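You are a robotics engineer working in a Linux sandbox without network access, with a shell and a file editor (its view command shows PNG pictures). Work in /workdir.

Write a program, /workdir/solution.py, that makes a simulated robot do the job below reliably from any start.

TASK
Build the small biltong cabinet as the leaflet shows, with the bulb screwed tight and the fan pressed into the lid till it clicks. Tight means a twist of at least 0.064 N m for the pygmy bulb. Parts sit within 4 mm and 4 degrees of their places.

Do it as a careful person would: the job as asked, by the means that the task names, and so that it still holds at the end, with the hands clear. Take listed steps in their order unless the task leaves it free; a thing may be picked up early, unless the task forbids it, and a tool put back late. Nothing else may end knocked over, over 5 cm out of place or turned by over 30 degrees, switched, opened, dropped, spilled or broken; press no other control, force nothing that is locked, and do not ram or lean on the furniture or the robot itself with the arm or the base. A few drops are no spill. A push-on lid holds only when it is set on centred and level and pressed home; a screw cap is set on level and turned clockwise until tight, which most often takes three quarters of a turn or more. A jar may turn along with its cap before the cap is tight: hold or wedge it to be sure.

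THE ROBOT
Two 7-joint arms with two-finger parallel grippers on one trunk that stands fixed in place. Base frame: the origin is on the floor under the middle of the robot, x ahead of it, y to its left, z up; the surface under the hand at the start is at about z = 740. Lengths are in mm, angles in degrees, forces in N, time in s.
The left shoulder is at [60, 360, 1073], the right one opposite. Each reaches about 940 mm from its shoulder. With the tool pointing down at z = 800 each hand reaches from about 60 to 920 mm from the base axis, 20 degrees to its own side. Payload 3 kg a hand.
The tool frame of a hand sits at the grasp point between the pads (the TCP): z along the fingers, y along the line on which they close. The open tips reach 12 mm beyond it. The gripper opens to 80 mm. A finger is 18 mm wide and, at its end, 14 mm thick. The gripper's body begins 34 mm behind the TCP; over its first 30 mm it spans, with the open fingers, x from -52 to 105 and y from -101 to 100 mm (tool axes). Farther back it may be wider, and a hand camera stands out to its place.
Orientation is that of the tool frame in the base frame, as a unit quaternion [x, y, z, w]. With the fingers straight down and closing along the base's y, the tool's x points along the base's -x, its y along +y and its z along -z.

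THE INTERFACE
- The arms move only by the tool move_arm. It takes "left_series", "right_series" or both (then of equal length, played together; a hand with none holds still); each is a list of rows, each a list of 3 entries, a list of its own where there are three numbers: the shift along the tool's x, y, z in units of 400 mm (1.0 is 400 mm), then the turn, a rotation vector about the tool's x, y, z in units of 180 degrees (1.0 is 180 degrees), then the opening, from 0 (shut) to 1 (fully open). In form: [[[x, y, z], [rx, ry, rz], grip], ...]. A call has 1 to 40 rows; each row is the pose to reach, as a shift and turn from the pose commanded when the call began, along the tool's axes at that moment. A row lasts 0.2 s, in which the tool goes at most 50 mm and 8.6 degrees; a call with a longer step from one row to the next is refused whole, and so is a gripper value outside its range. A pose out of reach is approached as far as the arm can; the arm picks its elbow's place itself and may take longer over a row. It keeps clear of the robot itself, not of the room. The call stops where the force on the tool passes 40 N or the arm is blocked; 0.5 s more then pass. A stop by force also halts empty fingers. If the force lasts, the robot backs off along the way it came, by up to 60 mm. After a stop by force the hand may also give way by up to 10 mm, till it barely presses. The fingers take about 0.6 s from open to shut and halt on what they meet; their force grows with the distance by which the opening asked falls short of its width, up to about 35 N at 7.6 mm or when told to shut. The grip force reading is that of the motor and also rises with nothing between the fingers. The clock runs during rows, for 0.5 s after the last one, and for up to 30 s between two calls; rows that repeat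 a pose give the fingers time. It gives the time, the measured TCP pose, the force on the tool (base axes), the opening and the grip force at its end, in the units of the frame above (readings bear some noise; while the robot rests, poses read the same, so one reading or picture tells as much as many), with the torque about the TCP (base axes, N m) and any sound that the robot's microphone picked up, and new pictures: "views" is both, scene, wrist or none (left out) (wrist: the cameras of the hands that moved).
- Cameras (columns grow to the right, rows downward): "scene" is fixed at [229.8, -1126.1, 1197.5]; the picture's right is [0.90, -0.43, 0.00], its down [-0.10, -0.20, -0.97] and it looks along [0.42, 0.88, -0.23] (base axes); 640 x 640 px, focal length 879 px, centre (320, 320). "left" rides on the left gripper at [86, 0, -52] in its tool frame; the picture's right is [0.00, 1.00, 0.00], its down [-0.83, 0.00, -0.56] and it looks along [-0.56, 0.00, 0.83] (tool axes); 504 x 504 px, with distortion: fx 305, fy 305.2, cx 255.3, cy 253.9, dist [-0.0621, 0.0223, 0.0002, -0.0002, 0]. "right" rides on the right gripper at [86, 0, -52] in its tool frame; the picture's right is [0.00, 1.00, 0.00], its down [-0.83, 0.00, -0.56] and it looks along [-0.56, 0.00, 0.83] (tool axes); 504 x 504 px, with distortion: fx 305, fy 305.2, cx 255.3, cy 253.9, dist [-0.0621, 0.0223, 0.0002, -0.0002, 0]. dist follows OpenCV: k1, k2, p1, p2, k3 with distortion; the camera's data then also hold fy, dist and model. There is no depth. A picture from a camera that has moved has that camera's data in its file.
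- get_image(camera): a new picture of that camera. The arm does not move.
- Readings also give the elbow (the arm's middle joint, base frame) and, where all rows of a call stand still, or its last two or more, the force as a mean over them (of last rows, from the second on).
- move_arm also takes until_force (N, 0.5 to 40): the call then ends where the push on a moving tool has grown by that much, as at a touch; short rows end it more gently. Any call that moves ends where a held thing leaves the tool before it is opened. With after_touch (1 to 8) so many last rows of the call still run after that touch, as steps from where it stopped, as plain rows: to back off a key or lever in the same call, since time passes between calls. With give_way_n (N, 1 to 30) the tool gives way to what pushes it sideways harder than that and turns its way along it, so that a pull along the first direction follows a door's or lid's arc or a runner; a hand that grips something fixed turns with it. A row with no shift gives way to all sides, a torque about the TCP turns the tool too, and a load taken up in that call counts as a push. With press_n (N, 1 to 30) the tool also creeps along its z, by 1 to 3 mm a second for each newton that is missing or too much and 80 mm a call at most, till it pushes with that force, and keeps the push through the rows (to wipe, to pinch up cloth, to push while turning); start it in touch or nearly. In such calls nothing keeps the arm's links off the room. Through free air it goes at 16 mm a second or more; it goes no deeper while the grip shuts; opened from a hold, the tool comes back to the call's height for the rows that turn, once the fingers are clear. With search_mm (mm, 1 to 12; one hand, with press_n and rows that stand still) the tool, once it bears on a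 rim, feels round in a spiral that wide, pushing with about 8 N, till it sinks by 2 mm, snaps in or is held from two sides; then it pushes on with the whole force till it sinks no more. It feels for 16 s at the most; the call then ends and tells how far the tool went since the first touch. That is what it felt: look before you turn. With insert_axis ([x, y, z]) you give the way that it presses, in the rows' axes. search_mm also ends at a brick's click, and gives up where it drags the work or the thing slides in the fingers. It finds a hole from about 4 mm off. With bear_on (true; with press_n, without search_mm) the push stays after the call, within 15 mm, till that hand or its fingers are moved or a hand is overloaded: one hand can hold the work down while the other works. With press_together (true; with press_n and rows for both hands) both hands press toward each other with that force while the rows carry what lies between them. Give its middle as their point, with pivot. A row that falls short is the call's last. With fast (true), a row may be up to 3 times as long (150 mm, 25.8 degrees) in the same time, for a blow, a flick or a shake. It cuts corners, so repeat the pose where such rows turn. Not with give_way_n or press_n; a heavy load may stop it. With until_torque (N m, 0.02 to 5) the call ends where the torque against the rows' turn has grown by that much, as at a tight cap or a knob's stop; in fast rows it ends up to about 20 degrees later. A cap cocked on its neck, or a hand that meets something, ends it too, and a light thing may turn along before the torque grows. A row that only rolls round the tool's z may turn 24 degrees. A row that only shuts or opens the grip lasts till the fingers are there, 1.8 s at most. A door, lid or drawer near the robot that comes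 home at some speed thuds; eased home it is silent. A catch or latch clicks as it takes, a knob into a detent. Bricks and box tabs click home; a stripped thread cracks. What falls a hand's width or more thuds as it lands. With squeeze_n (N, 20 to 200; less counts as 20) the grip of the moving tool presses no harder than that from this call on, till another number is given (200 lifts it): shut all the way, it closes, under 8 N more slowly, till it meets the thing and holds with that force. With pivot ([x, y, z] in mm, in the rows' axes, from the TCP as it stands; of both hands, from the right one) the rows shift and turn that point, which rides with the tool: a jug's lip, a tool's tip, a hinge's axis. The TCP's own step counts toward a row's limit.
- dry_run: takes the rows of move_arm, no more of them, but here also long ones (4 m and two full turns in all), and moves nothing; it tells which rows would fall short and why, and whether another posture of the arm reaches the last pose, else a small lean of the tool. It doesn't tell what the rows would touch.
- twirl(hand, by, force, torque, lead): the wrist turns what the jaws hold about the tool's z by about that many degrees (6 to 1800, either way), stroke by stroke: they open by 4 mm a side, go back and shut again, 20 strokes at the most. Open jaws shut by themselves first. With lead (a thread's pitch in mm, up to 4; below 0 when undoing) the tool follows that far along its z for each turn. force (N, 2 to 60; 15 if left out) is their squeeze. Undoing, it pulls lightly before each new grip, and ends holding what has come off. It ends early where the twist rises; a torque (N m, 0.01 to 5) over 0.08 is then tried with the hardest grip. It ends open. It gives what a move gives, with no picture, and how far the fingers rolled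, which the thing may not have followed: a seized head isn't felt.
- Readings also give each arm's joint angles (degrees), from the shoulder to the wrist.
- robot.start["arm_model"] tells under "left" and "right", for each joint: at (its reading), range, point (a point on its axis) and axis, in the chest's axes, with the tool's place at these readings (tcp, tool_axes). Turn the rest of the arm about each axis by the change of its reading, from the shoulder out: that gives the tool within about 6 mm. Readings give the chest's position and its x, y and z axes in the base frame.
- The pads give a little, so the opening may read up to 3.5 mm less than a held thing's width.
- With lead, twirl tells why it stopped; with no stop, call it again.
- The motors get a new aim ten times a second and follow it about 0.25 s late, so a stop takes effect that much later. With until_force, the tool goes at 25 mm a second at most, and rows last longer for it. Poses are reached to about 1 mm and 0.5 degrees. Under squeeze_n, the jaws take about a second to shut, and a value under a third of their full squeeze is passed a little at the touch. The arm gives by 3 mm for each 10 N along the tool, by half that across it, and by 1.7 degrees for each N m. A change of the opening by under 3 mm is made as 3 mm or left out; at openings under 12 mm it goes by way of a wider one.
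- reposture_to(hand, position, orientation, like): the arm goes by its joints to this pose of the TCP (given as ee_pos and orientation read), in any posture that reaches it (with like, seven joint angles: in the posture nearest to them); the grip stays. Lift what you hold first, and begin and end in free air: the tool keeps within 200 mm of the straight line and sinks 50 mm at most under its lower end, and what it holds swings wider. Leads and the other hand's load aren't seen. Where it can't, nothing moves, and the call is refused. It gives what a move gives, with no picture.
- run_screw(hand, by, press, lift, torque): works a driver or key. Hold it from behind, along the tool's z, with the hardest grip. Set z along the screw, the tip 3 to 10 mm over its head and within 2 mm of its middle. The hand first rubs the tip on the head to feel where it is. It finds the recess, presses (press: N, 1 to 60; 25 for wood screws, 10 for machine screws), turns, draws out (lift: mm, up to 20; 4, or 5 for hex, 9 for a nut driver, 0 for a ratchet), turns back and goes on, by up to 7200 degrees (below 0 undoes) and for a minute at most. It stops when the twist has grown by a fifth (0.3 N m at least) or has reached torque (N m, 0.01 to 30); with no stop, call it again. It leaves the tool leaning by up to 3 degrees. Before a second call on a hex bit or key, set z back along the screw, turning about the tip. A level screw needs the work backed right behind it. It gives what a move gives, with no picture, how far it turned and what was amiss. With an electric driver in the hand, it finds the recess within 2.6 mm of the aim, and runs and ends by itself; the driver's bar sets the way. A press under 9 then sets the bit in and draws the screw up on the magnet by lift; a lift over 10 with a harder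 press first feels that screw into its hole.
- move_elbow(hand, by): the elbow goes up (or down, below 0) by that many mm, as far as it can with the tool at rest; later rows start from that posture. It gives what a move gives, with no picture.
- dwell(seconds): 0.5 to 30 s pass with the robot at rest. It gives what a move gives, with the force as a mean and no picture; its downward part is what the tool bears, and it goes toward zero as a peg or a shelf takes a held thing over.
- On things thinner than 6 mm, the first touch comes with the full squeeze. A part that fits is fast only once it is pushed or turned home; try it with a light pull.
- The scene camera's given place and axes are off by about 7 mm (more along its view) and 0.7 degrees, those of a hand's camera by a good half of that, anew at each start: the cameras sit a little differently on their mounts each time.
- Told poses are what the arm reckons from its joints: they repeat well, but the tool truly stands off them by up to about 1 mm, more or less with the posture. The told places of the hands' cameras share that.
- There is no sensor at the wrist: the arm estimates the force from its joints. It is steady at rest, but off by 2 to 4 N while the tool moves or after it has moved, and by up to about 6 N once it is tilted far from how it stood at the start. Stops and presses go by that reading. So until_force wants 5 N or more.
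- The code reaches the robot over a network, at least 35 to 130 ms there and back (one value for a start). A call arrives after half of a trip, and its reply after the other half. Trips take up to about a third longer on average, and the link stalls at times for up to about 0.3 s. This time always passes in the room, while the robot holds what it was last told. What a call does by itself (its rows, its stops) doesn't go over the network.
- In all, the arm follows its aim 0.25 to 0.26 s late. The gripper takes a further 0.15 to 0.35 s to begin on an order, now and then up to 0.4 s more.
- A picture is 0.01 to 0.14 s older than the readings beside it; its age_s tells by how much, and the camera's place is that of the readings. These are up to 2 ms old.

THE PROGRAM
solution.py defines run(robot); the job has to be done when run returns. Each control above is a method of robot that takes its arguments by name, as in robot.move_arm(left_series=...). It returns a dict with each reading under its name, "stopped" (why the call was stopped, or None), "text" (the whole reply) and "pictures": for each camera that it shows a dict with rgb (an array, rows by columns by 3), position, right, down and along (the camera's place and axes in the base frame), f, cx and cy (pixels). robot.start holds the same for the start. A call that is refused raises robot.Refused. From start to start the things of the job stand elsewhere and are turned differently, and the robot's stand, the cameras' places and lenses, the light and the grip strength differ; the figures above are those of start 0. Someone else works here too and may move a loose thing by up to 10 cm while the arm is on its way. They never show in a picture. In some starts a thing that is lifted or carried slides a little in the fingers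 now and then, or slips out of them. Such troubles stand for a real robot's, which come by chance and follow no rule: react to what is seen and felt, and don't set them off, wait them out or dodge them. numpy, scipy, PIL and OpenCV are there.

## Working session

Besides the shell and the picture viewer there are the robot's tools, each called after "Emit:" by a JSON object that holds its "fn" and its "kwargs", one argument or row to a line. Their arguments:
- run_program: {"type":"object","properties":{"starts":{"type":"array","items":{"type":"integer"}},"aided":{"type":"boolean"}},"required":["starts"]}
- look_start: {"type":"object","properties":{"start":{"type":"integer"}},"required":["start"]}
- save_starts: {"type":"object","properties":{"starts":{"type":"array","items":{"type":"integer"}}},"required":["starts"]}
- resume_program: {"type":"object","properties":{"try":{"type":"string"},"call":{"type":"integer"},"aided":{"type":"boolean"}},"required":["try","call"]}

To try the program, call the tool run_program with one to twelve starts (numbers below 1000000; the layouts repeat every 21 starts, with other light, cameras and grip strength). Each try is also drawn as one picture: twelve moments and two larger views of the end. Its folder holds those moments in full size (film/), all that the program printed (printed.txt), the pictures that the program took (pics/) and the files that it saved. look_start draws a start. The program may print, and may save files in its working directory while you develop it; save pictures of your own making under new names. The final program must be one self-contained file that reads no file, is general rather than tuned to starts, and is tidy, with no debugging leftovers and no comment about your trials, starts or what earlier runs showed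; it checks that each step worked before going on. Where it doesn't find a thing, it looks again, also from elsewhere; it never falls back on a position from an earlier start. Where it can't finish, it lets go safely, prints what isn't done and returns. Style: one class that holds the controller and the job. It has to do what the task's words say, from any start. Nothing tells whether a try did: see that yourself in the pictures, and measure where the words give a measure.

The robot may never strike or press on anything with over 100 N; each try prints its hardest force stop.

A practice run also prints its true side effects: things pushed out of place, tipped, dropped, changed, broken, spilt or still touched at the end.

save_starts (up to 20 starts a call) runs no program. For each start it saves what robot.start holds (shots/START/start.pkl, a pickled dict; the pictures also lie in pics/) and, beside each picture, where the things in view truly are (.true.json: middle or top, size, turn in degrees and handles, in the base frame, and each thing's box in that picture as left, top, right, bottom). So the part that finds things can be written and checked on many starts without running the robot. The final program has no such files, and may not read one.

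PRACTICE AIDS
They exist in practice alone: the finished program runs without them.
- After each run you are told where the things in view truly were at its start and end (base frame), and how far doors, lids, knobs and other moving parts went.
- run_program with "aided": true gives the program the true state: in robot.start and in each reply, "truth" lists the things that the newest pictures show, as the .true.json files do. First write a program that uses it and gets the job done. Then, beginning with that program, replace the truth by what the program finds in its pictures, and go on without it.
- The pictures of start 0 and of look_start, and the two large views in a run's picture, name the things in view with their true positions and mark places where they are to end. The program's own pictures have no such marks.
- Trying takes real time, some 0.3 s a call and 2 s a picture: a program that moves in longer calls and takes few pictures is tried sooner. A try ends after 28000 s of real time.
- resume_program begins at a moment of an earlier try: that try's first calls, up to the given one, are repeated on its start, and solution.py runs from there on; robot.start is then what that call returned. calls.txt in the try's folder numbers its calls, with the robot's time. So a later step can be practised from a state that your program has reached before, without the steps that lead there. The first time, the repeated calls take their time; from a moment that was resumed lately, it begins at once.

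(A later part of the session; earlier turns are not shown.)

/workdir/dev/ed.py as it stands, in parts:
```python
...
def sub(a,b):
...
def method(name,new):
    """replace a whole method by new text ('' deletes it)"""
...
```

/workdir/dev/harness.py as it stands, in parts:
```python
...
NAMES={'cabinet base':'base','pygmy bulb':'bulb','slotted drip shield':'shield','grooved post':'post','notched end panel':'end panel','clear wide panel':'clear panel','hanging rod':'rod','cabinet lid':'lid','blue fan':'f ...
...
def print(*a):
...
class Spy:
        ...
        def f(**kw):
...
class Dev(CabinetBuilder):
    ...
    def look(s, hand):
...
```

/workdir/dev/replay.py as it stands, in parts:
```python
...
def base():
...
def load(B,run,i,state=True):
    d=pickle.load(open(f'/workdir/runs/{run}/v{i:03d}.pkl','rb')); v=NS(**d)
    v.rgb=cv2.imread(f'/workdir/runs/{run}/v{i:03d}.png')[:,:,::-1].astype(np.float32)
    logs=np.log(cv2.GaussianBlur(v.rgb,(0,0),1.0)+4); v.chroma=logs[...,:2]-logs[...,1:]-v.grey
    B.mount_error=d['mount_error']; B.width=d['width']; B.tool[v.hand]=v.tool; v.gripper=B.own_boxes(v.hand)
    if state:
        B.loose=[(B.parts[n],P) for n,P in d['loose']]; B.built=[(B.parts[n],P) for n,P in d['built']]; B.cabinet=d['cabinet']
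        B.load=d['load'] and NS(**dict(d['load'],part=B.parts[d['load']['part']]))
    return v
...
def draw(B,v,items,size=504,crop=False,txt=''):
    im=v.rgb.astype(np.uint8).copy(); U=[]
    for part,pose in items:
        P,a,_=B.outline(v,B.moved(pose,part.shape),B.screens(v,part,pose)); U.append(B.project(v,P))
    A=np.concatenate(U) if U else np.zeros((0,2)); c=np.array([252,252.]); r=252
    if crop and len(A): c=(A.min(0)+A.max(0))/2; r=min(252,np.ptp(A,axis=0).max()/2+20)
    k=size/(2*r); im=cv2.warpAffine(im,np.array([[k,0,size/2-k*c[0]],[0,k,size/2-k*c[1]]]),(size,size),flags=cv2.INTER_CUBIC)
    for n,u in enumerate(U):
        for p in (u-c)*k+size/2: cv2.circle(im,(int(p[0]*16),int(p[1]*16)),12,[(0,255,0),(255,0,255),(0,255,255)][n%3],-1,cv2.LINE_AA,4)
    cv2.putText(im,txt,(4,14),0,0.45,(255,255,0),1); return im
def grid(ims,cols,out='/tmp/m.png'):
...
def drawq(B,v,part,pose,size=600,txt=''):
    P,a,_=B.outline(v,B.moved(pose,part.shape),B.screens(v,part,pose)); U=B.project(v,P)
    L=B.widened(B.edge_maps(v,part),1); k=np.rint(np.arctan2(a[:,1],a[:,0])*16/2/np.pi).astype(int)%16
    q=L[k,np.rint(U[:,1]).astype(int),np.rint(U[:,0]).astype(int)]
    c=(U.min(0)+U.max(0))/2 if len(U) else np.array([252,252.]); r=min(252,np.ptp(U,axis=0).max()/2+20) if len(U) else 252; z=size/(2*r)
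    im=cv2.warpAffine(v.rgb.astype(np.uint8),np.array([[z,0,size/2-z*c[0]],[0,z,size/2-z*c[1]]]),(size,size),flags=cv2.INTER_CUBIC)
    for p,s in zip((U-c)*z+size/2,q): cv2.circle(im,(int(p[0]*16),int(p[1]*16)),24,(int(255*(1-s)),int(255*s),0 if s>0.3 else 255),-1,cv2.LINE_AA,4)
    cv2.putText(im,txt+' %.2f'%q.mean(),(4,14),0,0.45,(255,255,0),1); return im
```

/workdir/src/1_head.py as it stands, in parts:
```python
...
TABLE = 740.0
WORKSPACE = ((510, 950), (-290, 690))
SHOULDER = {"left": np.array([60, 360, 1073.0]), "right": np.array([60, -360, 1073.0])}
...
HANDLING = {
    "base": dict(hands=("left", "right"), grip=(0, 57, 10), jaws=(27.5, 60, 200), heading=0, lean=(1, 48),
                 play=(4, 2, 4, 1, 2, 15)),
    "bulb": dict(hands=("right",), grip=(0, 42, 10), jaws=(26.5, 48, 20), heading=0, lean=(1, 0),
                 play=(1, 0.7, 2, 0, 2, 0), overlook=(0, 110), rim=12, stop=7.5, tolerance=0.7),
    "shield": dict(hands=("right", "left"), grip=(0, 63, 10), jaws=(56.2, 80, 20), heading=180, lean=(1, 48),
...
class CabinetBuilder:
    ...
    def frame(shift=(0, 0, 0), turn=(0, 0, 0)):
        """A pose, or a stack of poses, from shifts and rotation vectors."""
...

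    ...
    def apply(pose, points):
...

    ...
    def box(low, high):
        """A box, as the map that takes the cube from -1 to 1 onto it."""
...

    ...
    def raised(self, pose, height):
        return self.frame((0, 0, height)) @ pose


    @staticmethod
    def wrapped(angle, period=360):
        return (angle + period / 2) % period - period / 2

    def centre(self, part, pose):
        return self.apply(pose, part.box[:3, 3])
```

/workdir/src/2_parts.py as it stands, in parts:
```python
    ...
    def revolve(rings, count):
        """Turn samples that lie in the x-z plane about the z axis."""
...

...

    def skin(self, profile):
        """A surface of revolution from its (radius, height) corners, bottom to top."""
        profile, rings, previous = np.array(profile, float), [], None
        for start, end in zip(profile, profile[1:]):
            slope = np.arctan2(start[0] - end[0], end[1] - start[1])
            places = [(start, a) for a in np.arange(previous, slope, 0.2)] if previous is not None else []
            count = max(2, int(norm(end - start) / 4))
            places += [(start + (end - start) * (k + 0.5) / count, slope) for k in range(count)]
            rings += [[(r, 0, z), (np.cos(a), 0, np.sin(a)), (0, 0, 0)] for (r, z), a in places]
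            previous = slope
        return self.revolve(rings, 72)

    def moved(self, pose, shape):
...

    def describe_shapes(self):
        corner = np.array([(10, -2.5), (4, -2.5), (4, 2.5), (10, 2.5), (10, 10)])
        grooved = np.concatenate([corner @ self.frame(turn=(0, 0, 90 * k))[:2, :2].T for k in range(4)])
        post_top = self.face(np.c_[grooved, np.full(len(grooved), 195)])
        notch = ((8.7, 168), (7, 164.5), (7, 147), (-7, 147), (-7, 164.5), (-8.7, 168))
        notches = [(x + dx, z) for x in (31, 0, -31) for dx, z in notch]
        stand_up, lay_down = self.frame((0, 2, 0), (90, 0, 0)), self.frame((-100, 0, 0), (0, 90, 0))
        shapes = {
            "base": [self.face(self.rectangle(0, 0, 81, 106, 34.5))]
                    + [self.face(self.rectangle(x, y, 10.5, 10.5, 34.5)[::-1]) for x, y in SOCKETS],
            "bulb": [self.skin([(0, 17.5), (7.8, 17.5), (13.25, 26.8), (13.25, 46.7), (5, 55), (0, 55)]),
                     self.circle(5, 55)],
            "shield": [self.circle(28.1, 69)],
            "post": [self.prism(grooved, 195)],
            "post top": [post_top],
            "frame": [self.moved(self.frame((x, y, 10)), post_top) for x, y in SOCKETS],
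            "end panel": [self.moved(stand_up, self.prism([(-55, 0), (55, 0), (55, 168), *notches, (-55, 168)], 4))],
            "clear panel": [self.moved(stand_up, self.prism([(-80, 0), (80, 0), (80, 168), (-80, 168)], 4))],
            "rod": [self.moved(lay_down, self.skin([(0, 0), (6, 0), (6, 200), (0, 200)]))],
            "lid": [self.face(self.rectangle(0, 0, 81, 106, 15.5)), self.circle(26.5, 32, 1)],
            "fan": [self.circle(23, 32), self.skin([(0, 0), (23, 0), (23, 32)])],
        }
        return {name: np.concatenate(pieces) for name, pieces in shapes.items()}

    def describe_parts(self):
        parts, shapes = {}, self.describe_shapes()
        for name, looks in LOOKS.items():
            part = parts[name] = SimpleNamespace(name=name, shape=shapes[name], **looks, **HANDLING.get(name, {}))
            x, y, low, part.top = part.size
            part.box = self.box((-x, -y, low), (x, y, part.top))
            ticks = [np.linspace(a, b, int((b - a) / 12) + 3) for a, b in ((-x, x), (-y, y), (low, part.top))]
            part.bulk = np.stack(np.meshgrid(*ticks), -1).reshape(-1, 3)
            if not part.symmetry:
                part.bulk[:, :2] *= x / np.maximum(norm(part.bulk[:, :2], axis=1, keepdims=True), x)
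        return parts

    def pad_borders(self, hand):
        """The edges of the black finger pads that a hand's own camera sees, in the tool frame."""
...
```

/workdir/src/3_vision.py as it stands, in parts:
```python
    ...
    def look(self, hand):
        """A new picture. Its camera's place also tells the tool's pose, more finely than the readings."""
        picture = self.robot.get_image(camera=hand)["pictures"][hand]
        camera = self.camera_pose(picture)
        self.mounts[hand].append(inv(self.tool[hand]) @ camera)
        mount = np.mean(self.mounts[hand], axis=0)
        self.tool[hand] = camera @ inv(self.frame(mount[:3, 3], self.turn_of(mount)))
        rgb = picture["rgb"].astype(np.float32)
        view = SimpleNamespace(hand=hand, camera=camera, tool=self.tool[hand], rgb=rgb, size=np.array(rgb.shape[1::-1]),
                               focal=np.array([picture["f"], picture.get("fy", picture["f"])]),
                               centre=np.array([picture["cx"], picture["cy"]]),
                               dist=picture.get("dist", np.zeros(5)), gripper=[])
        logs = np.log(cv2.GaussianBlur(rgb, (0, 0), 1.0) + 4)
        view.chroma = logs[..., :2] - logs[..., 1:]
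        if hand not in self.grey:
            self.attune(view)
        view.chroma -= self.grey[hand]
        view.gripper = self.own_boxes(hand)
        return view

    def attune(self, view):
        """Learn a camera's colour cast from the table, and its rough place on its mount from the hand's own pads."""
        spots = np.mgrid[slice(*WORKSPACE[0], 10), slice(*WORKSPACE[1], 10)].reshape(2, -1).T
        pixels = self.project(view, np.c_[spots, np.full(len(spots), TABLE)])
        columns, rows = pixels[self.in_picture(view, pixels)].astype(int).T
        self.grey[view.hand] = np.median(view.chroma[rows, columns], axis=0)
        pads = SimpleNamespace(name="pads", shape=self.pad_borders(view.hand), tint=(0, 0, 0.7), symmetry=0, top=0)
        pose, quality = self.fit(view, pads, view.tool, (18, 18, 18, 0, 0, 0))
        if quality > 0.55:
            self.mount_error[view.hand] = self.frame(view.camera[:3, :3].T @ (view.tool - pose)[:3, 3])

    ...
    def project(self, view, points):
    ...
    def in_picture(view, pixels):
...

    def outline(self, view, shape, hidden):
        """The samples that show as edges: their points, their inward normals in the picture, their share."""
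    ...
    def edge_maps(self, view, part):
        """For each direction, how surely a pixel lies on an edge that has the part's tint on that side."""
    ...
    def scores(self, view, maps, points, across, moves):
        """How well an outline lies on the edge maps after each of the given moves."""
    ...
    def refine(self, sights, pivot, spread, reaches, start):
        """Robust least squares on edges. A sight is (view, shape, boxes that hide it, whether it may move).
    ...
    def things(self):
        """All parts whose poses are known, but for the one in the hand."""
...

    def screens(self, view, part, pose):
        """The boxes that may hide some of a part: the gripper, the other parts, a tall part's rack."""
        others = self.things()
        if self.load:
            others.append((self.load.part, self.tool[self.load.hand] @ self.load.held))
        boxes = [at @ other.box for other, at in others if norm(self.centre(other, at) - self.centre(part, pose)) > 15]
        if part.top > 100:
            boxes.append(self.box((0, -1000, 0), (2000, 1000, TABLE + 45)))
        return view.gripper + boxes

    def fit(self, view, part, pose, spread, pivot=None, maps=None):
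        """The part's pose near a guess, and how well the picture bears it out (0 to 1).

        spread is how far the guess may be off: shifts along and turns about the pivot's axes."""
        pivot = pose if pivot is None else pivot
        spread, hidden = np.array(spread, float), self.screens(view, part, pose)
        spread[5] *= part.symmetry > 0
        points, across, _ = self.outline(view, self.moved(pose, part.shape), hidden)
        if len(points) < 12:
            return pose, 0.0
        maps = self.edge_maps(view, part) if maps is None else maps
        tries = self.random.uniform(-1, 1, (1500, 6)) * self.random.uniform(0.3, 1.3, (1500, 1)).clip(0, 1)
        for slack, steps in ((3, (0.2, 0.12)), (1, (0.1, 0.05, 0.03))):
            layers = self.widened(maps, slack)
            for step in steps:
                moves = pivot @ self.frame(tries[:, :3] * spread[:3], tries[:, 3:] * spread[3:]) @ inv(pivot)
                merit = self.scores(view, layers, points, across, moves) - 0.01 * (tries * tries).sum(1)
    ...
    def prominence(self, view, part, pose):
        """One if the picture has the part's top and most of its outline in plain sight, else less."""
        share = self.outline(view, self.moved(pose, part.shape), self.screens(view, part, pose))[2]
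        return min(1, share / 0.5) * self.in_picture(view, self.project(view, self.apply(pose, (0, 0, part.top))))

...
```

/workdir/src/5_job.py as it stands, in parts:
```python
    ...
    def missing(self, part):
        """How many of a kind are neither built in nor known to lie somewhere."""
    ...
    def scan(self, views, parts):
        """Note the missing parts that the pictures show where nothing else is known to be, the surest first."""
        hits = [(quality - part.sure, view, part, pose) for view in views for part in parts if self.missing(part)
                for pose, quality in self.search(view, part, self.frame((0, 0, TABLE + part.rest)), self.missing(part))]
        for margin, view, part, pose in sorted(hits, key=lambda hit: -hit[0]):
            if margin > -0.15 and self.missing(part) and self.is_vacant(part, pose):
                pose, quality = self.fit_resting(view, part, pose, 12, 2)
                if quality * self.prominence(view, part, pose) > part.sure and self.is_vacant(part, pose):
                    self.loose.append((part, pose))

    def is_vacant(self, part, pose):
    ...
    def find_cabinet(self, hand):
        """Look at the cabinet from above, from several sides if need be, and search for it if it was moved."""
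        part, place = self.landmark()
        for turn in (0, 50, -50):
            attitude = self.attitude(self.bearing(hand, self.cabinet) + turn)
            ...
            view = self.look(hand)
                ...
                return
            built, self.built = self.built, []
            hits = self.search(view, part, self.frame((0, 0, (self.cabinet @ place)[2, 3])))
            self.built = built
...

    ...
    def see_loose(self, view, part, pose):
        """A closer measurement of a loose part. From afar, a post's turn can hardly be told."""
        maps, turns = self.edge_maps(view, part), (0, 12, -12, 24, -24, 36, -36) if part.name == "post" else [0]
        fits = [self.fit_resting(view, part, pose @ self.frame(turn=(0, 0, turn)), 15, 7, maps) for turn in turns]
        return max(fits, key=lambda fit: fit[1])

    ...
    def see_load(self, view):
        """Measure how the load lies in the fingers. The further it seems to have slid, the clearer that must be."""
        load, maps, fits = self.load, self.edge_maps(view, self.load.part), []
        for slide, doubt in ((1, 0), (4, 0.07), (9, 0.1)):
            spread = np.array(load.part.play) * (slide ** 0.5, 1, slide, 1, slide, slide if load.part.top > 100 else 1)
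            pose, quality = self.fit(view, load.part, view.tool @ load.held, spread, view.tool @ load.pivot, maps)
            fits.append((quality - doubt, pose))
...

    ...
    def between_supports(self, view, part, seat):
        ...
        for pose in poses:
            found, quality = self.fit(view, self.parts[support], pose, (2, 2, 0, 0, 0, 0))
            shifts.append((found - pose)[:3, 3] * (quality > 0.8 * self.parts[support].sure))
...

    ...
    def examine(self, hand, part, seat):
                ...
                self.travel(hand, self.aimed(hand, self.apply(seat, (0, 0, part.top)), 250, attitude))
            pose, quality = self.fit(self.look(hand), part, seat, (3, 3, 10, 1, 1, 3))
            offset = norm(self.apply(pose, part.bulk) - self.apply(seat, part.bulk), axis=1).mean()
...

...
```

View /tmp/m.png

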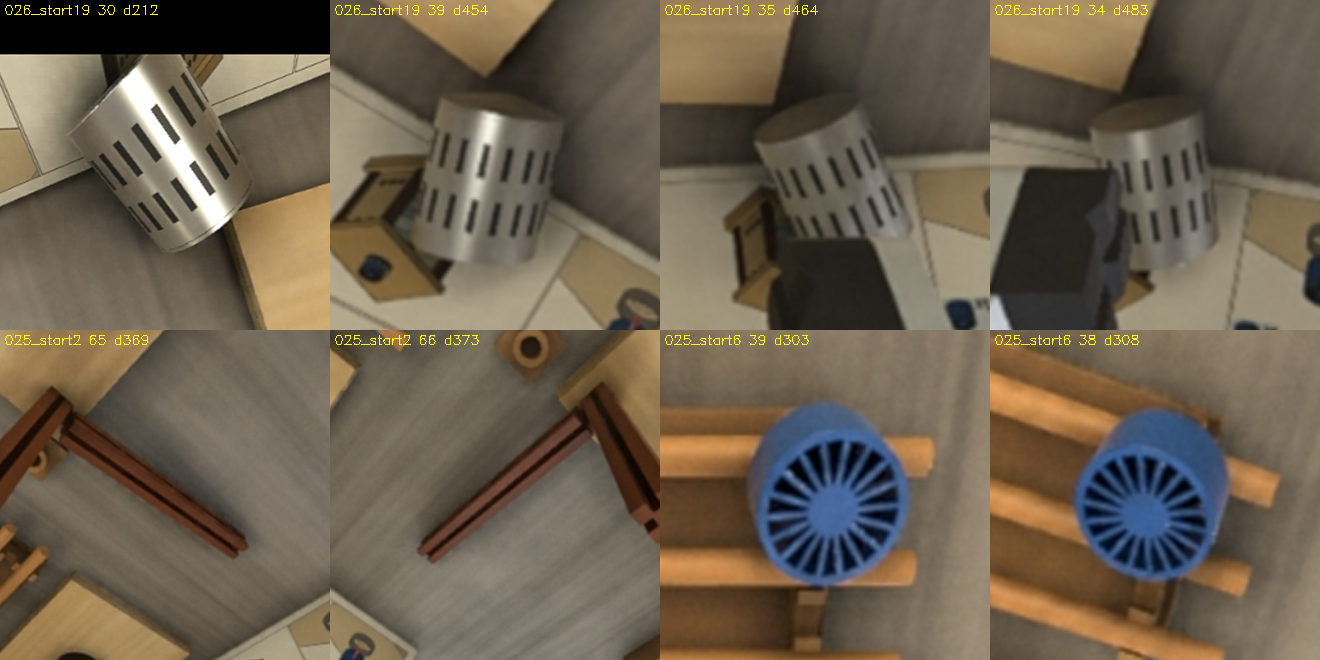

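```bash
cd /workdir/dev; cp -r ../src ../src_026; cat > p2.py <<'E'
from ed import *
# ---- shapes
sub('''    def skin(self, profile):''','''    def rims(self, radius, height):
        """Where a cylinder's wall ends."""
        return self.revolve([[(radius, 0, 0), (1, 0, 0), (0, 0, 1)], [(radius, 0, height), (1, 0, 0), (0, 0, -1)]], 48)

    def skin(self, profile):''')
sub('''        return {name: np.concatenate(pieces) for name, pieces in shapes.items()}''','''        flanks = {"shield": [self.skin([(28.1, 0), (28.1, 69), (0, 77)]), self.rims(28.1, 69)],
                  "fan": [self.rims(23, 32)], "bulb": [self.skin([(0, 0), (6.8, 3), (6.8, 17.5)])]}
        return {name: (np.concatenate(pieces), np.concatenate(pieces + flanks.get(name, [])))
                for name, pieces in shapes.items()}''')
sub('''            part = parts[name] = SimpleNamespace(name=name, shape=shapes[name], **looks, **HANDLING.get(name, {}))''',
'''            part = parts[name] = SimpleNamespace(name=name, **looks, **HANDLING.get(name, {}))
            part.shape, part.tipped_shape = shapes[name]''')
sub('''    def describe_shapes(self):
''','''    def shape_at(self, part, pose):
        return self.moved(pose, part.shape if self.is_upright(pose) else part.tipped_shape)

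    def describe_shapes(self):
        """What shows of each part when it stands, and when it is tipped."""
''')
sub('''        return self.frame((0, 0, height)) @ pose


''','''        return self.frame((0, 0, height)) @ pose

    @staticmethod
    def is_upright(pose):
        return pose[2, 2] > np.cos(np.radians(25))

''')
sub('''        return self.apply(pose, part.box[:3, 3])
''','''        return self.apply(pose, part.box[:3, 3])

''')
# ---- vision
sub('''dist=picture.get("dist", np.zeros(5)), gripper=[])''','''dist=picture.get("dist", np.zeros(5)), gripper=[], tint=None)''')
sub('''pads = SimpleNamespace(name="pads", shape=self.pad_borders(view.hand), tint=(0, 0, 0.7), symmetry=0, top=0)
        pose, quality = self.fit(view, pads,''','''pads = SimpleNamespace(tipped_shape=self.pad_borders(view.hand), tint=(0, 0, 0.7), symmetry=0, top=0)
        pose, quality = self.fit([view], pads,''')
method('widened','''
    def layers(self, view, part, slack):
        """Edge maps that forgive a miss of about so many pixels."""
        if view.tint != part.tint:
            view.tint, view.maps = part.tint, {0: self.edge_maps(view, part)}
        if slack not in view.maps:
            disc = cv2.getStructuringElement(cv2.MORPH_ELLIPSE, (2 * slack - 1,) * 2)
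            view.maps[slack] = np.array([cv2.GaussianBlur(cv2.dilate(layer, disc), (0, 0), slack * 0.5)
                                         for layer in view.maps[0]])
        return view.maps[slack]
''')
method('screens','''
    def screens(self, view, part, pose):
        """The boxes that may hide some of a part: the gripper, the other parts, a tall part's rack."""
        others = self.things()
        if self.load:
            others.append((self.load.part, self.tool[self.load.hand] @ self.load.held))
        boxes = [at @ other.box for other, at in others if norm(self.centre(other, at) - self.centre(part, pose)) > 15]
        if part.top > 100 and self.is_upright(pose):
            boxes.append(self.box((0, -1000, 0), (2000, 1000, TABLE + 45)))
        return view.gripper + boxes

    def outlines(self, views, part, pose):
        """The part's outline in those of the pictures that show some of it."""
        shape = self.shape_at(part, pose)
        outlines = [(view, *self.outline(view, shape, self.screens(view, part, pose))) for view in views]
        return [outline for outline in outlines if len(outline[1]) >= 12]

    def support(self, outlines, part, slack, moves):
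        """How well the pictures bear out an outline after each of the moves (0 to 1)."""
        total = sum(share * self.scores(view, self.layers(view, part, slack), points, across, moves)
                    for view, points, across, share in outlines)
        return total / sum(share for *_, share in outlines) if outlines else np.zeros(len(moves))

    def quality(self, views, part, pose):
        return self.support(self.outlines(views, part, pose), part, 1, np.eye(4)[None])[0]
''')
method('fit','''
    def fit(self, views, part, pose, spread, pivot=None, slack=3):
        """The part's pose near a guess, and how well the pictures bear it out.

        spread is how far the guess may be off: shifts along and turns about the pivot's axes."""
        pivot = pose if pivot is None else pivot
        spread, outlines = np.array(spread, float), self.outlines(views, part, pose)
        spread[5] *= part.symmetry > 0 or abs(pivot[:3, 2] @ pose[:3, 2]) < 0.9
        if not outlines:
            return pose, 0.0
        tries = self.random.uniform(-1, 1, (1500, 6)) * self.random.uniform(0.3, 1.3, (1500, 1)).clip(0, 1)
        for forgiven, steps in ((slack, (0.2, 0.12)), (slack // 3, (0.1, 0.05, 0.03))):
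            for step in steps:
                moves = pivot @ self.frame(tries[:, :3] * spread[:3], tries[:, 3:] * spread[3:]) @ inv(pivot)
                merit = self.support(outlines, part, forgiven, moves) - 0.01 * (tries * tries).sum(1)
                best = tries[np.argsort(-merit)[:25]]
                tries = np.r_[best, np.repeat(best, 20, 0) + self.random.normal(0, step, (500, 6))].clip(-1, 1)
        sights = [(view, self.shape_at(part, pose), self.screens(view, part, pose), True) for view, *_ in outlines]
        x = self.refine(sights, pivot, np.r_[spread, np.zeros(6)], (2, 1.5, 1), np.r_[best[0] * spread, np.zeros(6)])
        pose = pivot @ self.frame(x[:3], x[3:6]) @ inv(pivot) @ pose
        return pose, self.quality(views, part, pose)
''')
method('fit_resting','''
    def fit_resting(self, view, part, pose, shift, turn):
        """A fit of a part whose height is known from what it rests on."""
        pivot = self.frame((*self.centre(part, pose)[:2], pose[2, 3]))
        found, quality = self.fit([view], part, pose, (shift, shift, 2, 0, 0, turn), pivot)
        return self.raised(found, pose[2, 3] - found[2, 3]), quality
''')
sub('''share = self.outline(view, self.moved(pose, part.shape), self.screens(view, part, pose))[2]''','''share = self.outline(view, self.shape_at(part, pose), self.screens(view, part, pose))[2]''')
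method('search','''
    def guesses(self, view, part, rest, count, slack=3):
        """Where in the workspace the picture may show the part, resting in the given way: the best few poses."""
        layers = self.layers(view, part, slack)
        size = norm(rest[:2, :3] @ part.box[:3, :3])
        step = slack * (4 / 3 if size > 50 else 1)
        shifts = np.mgrid[-48:48:step, -48:48:step, :1].reshape(3, -1).T
        moves = self.frame(shifts, np.zeros_like(shifts))
        yaws = np.arange(0, max(part.symmetry, 1) if self.is_upright(rest) else 360, min(15, 110 * slack / size))
        hidden = view.gripper + self.screens(view, part, rest)[::-1][:int(part.top > 100 and self.is_upright(rest))]
        guesses = []
        for tile in np.mgrid[slice(*WORKSPACE[0], 96), slice(*WORKSPACE[1], 96), :1].reshape(3, -1).T + (40, 40, 0):
            seen = self.in_picture(view, self.project(view, tile + shifts + (0, 0, self.apply(rest, part.bulk)[:, 2].max())))
            away = min(norm(tile[:2] - SHOULDER[hand][:2]) for hand in getattr(part, "hands", SHOULDER))
            if seen.mean() < 0.2 or norm(tile[:2] - view.camera[:2, 3]) > 440 or away > 930:
                continue
            for yaw in yaws:
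                pose = self.frame(tile, (0, 0, yaw)) @ rest
                points, across, share = self.outline(view, self.shape_at(part, pose), hidden)
                if share < 0.3:
                    continue
                few = slice(None, None, len(points) // 12 + 1)
                likely = moves[np.argsort(-self.scores(view, layers, points[few], across[few], moves) * seen)[:40]]
                merit = self.scores(view, layers, points, across, likely) * min(1, share / 0.6)
                guesses += [(merit[k], likely[k] @ pose) for k in np.argsort(-merit)[:6] if merit[k] > 0.25]
        poses = []
        for _, pose in sorted(guesses, key=lambda guess: -guess[0]):
            if len(poses) < count and all(norm((pose - other)[:3, 3]) > 8 + size / 5 for other in poses):
                poses.append(pose)
        return poses

    def search(self, view, part, height, count=1):
        """Where the picture shows the part standing at a height: (pose, quality)s, the best first."""
        fits = [self.fit_resting(view, part, pose, 8, 300 / norm(part.size[:2]))
                for pose in self.guesses(view, part, self.frame((0, 0, height)), 3 * count + 1)]
        return sorted([(pose, quality * self.prominence(view, part, pose)) for pose, quality in fits], key=lambda hit: -hit[1])

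    def search_fallen(self, views, part):
        """Where the pictures together show a part that may lie or lean anyhow: (pose, quality)s, the best first."""
        hits = []
        for tilt in (0, 35, 65, 90):
            rest = self.frame(turn=(0, tilt, 0) if part.name == "rod" else (tilt, 0, 0))
            bulk = self.apply(rest, part.bulk)
            rest = self.frame((*-bulk.mean(0)[:2], TABLE + 10 - bulk[:, 2].min())) @ rest
            for view in views:
                guesses = [pose for pose in self.guesses(view, part, rest, 12, 6) if self.is_vacant(part, pose)]
                for pose in guesses[:3]:
                    sight = self.camera_towards(view, self.centre(part, pose))
                    pose, _ = self.fit(views, part, pose, (12, 12, 70, 22, 22, 8), sight, 9)
                    hits.append(self.fit_free(views, part, pose))
        return sorted([hit for hit in hits if self.is_vacant(part, hit[0])], key=lambda hit: -hit[1])

    def camera_towards(self, view, point):
        """A frame at the point whose z runs along the camera's line of sight to it."""
        turn = Rotation.align_vectors([point - view.camera[:3, 3]], [(0, 0, 1)])[0]
        return self.frame(point, turn.as_rotvec(degrees=True))

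    def fit_free(self, views, part, pose):
        """A fit in all six ways. Its quality counts in full only if at least two pictures show the part well."""
        pivot = pose @ self.frame(part.box[:3, 3])
        pose, quality = self.fit(views, part, pose, np.r_[6, 6, 6, np.minimum(25, 400 / part.radii)], pivot)
        shares = sorted([0, 0] + [share for *_, share in self.outlines(views, part, pose)])
        return pose, quality * min(1, shares[-2] / 0.5)
''')
sub('''            if not part.symmetry:
                part.bulk''','''            part.radii = np.sqrt((part.box[:3, :3] ** 2).sum() - np.diag(part.box)[:3] ** 2)
            if not part.symmetry:
                part.bulk''')
# ---- callers
sub('''self.search(view, part, self.frame((0, 0, TABLE + part.rest)), self.missing(part))]''','''self.search(view, part, TABLE + part.rest, self.missing(part))]''')
sub('''self.search(view, part, self.frame((0, 0, (self.cabinet @ place)[2, 3])))''','''self.search(view, part, (self.cabinet @ place)[2, 3])''')
sub('''maps, turns = self.edge_maps(view, part), (0, 12''','''turns = (0, 12''')
sub('''15, 7, maps) for turn''','''15, 7) for turn''')
sub('''load, maps, fits = self.load, self.edge_maps(view, self.load.part), []''','''load, fits = self.load, []''')
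sub('''self.fit(view, load.part, view.tool @ load.held, spread, view.tool @ load.pivot, maps)''','''self.fit([view], load.part, view.tool @ load.held, spread, view.tool @ load.pivot)''')
sub('''slide, 1, slide, slide if load.part.top > 100 else 1)''','''slide, 1, slide, 1)''')
sub('''self.fit(view, self.parts[support]''','''self.fit([view], self.parts[support]''')
sub('''self.fit(self.look(hand), part, seat,''','''self.fit([self.look(hand)], part, seat,''')
E
python3 p2.py; sed -i 's/v=NS(\*\*d)$/v=NS(**d); v.tint=None/' replay.py
sed -i 's/L=B.widened(B.edge_maps(v,part),1)/L=B.layers(v,part,1)/; s/B.moved(pose,part.shape)/B.shape_at(part,pose)/g' replay.py
cat > t19.py <<'E'
from replay import *
from multiprocessing import Pool
CASES=[('025_start2','post',range(58,63)),('025_start2','post',range(63,68)),('025_start6','fan',range(35,40)),('026_start19','shield',range(31,36)),('026_start19','shield',range(36,41)),('026_start5','clear panel',range(61,66)),('026_start6','end panel',range(53,58))]
def one(c):
    run,n,ids=c; B=base(); V=[load(B,run,i) for i in ids]; p=B.parts[n]; t0=time.time()
    B.load=None; B.loose=[(a,P) for a,P in B.loose if a is not p or run!='026_start5']
    H=B.search_fallen(V,p); tr={tuple(t['centre'])+(t['tilt'],) for v in V for t in v.truth if NAMES.get(t['name'])==n and t['tilt']>5}
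    print(run,n,'%.0fs'%(time.time()-t0),tr,*['%.2f(%.0f,%.0f,%.0f|%.0f)'%(q,*B.centre(p,P),np.degrees(np.arccos(P[2,2]))) for P,q in H[:14]])
    o=sorted(B.outlines(V,p,H[0][0]),key=lambda o:-o[3])[0]
    return drawq(B,o[0],p,H[0][0],330,run)
if __name__=='__main__':
    cv2.setNumThreads(1); grid(Pool(4).map(one,CASES),4)
E
nproc; for r in 026_start6 026_start5 026_start19; do grep -E " scan:" ../runs/$r/log.txt | cut -c1-60 | tail -n +2 | head -5 | tr '\n' ' '; echo; done; OMP_NUM_THREADS=1 timeout 570 python3 t19.py
```

```text
2
   v8 scan: base(740,175,740)    v52 scan:    v61 scan:    v66 scan:    v69 scan: 
   v60 scan:    v65 scan:    v70 scan: clear panel(660,-23,748) 
   v30 scan:    v35 scan:    v40 scan:    v43 scan:    v48 scan: 
025_start2 post 69s {(769.0, 74.0, 768.0, 101)} 0.52(764,72,764|101) 0.52(768,73,765|78) 0.51(768,73,765|78) 0.51(765,72,767|81) 0.49(765,74,768|79) 0.28(719,84,750|47) 0.27(760,500,763|83) 0.24(660,-91,780|10) 0.23(680,-161,756|53) 0.23(685,-125,805|44) 0.22(774,523,727|69) 0.22(672,-80,793|9) 0.22(657,-89,781|11) 0.22(678,-126,806|39)
025_start2 post 73s {(769.0, 74.0, 768.0, 101)} 0.66(765,72,766|79) 0.65(765,72,766|79) 0.65(765,72,766|79) 0.65(765,72,766|79) 0.65(759,72,768|101) 0.64(762,72,767|101) 0.38(772,87,784|65) 0.30(718,371,790|24) 0.29(680,-113,790|9) 0.28(681,-99,781|16) 0.27(715,-138,776|41) 0.26(713,427,781|13) 0.24(676,-98,826|21) 0.24(792,416,799|30)
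026_start19 shield 59s {(953.0, -10.0, 780.0, 119)} 0.50(989,122,769|56) 0.41(983,-21,770|66) 0.40(920,28,740|17) 0.40(967,-13,756|44) 0.39(966,-8,760|92) 0.39(987,-15,763|83) 0.39(968,-6,766|75) 0.38(984,-16,767|83) 0.38(975,-13,733|10) 0.37(940,-9,743|21) 0.37(969,-14,776|74) 0.37(962,-4,793|46) 0.36(914,5,757|17) 0.36(970,-12,765|75)
026_start5 clear panel 44s {(749.0, 36.0, 766.0, 84)} 0.58(749,35,766|84) 0.58(749,35,766|84) 0.58(749,35,766|84) 0.58(749,35,766|84) 0.58(749,35,766|96) 0.58(749,35,766|96) 0.58(749,35,766|96) 0.58(749,35,766|96) 0.45(752,37,760|76) 0.44(752,37,761|76) 0.44(751,35,763|105) 0.44(751,35,763|75) 0.44(751,35,763|75) 0.36(755,31,753|75)
025_start6 fan 15s {(668.0, -88.0, 785.0, 10)}
026_start19 shield 50s {(953.0, -10.0, 780.0, 119)} 0.49(956,-8,782|59) 0.42(864,694,822|77) 0.41(881,779,750|85) 0.41(970,-11,770|98) 0.41(968,-14,771|80) 0.39(963,-11,777|76) 0.38(916,22,779|54) 0.38(955,-7,739|23) 0.37(924,1,752|10) 0.37(919,3,753|17) 0.36(946,102,775|5) 0.35(991,-9,766|39) 0.35(806,779,749|49) 0.35(975,-11,755|64)
026_start6 end panel 40s {(551.0, 177.0, 820.0, 90)} 0.44(721,-161,752|77) 0.40(739,-146,775|38) 0.39(729,-164,734|60) 0.36(728,-160,744|66) 0.36(698,-148,738|71) 0.35(730,-164,734|65) 0.34(670,-159,768|30) 0.34(800,386,772|86) 0.33(672,-120,817|40) 0.33(801,384,769|92) 0.33(732,-164,735|58) 0.31(758,521,751|97) 0.30(712,-147,735|82) 0.30(662,-111,832|50)multiprocessing.pool.RemoteTraceback: 
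"""
Traceback (most recent call last):
  File "/workdir/dev/t19.py", line 9, in one
    o=sorted(B.outlines(V,p,H[0][0]),key=lambda o:-o[3])[0]
                            ~^^^
IndexError: list index out of range
"""

The above exception was the direct cause of the following exception:

Traceback (most recent call last):
  File "/workdir/dev/t19.py", line 12, in <module>
    cv2.setNumThreads(1); grid(Pool(4).map(one,CASES),4)
                               ~~~~~~~~~~~^^^^^^^^^^^
IndexError: list index out of range
```

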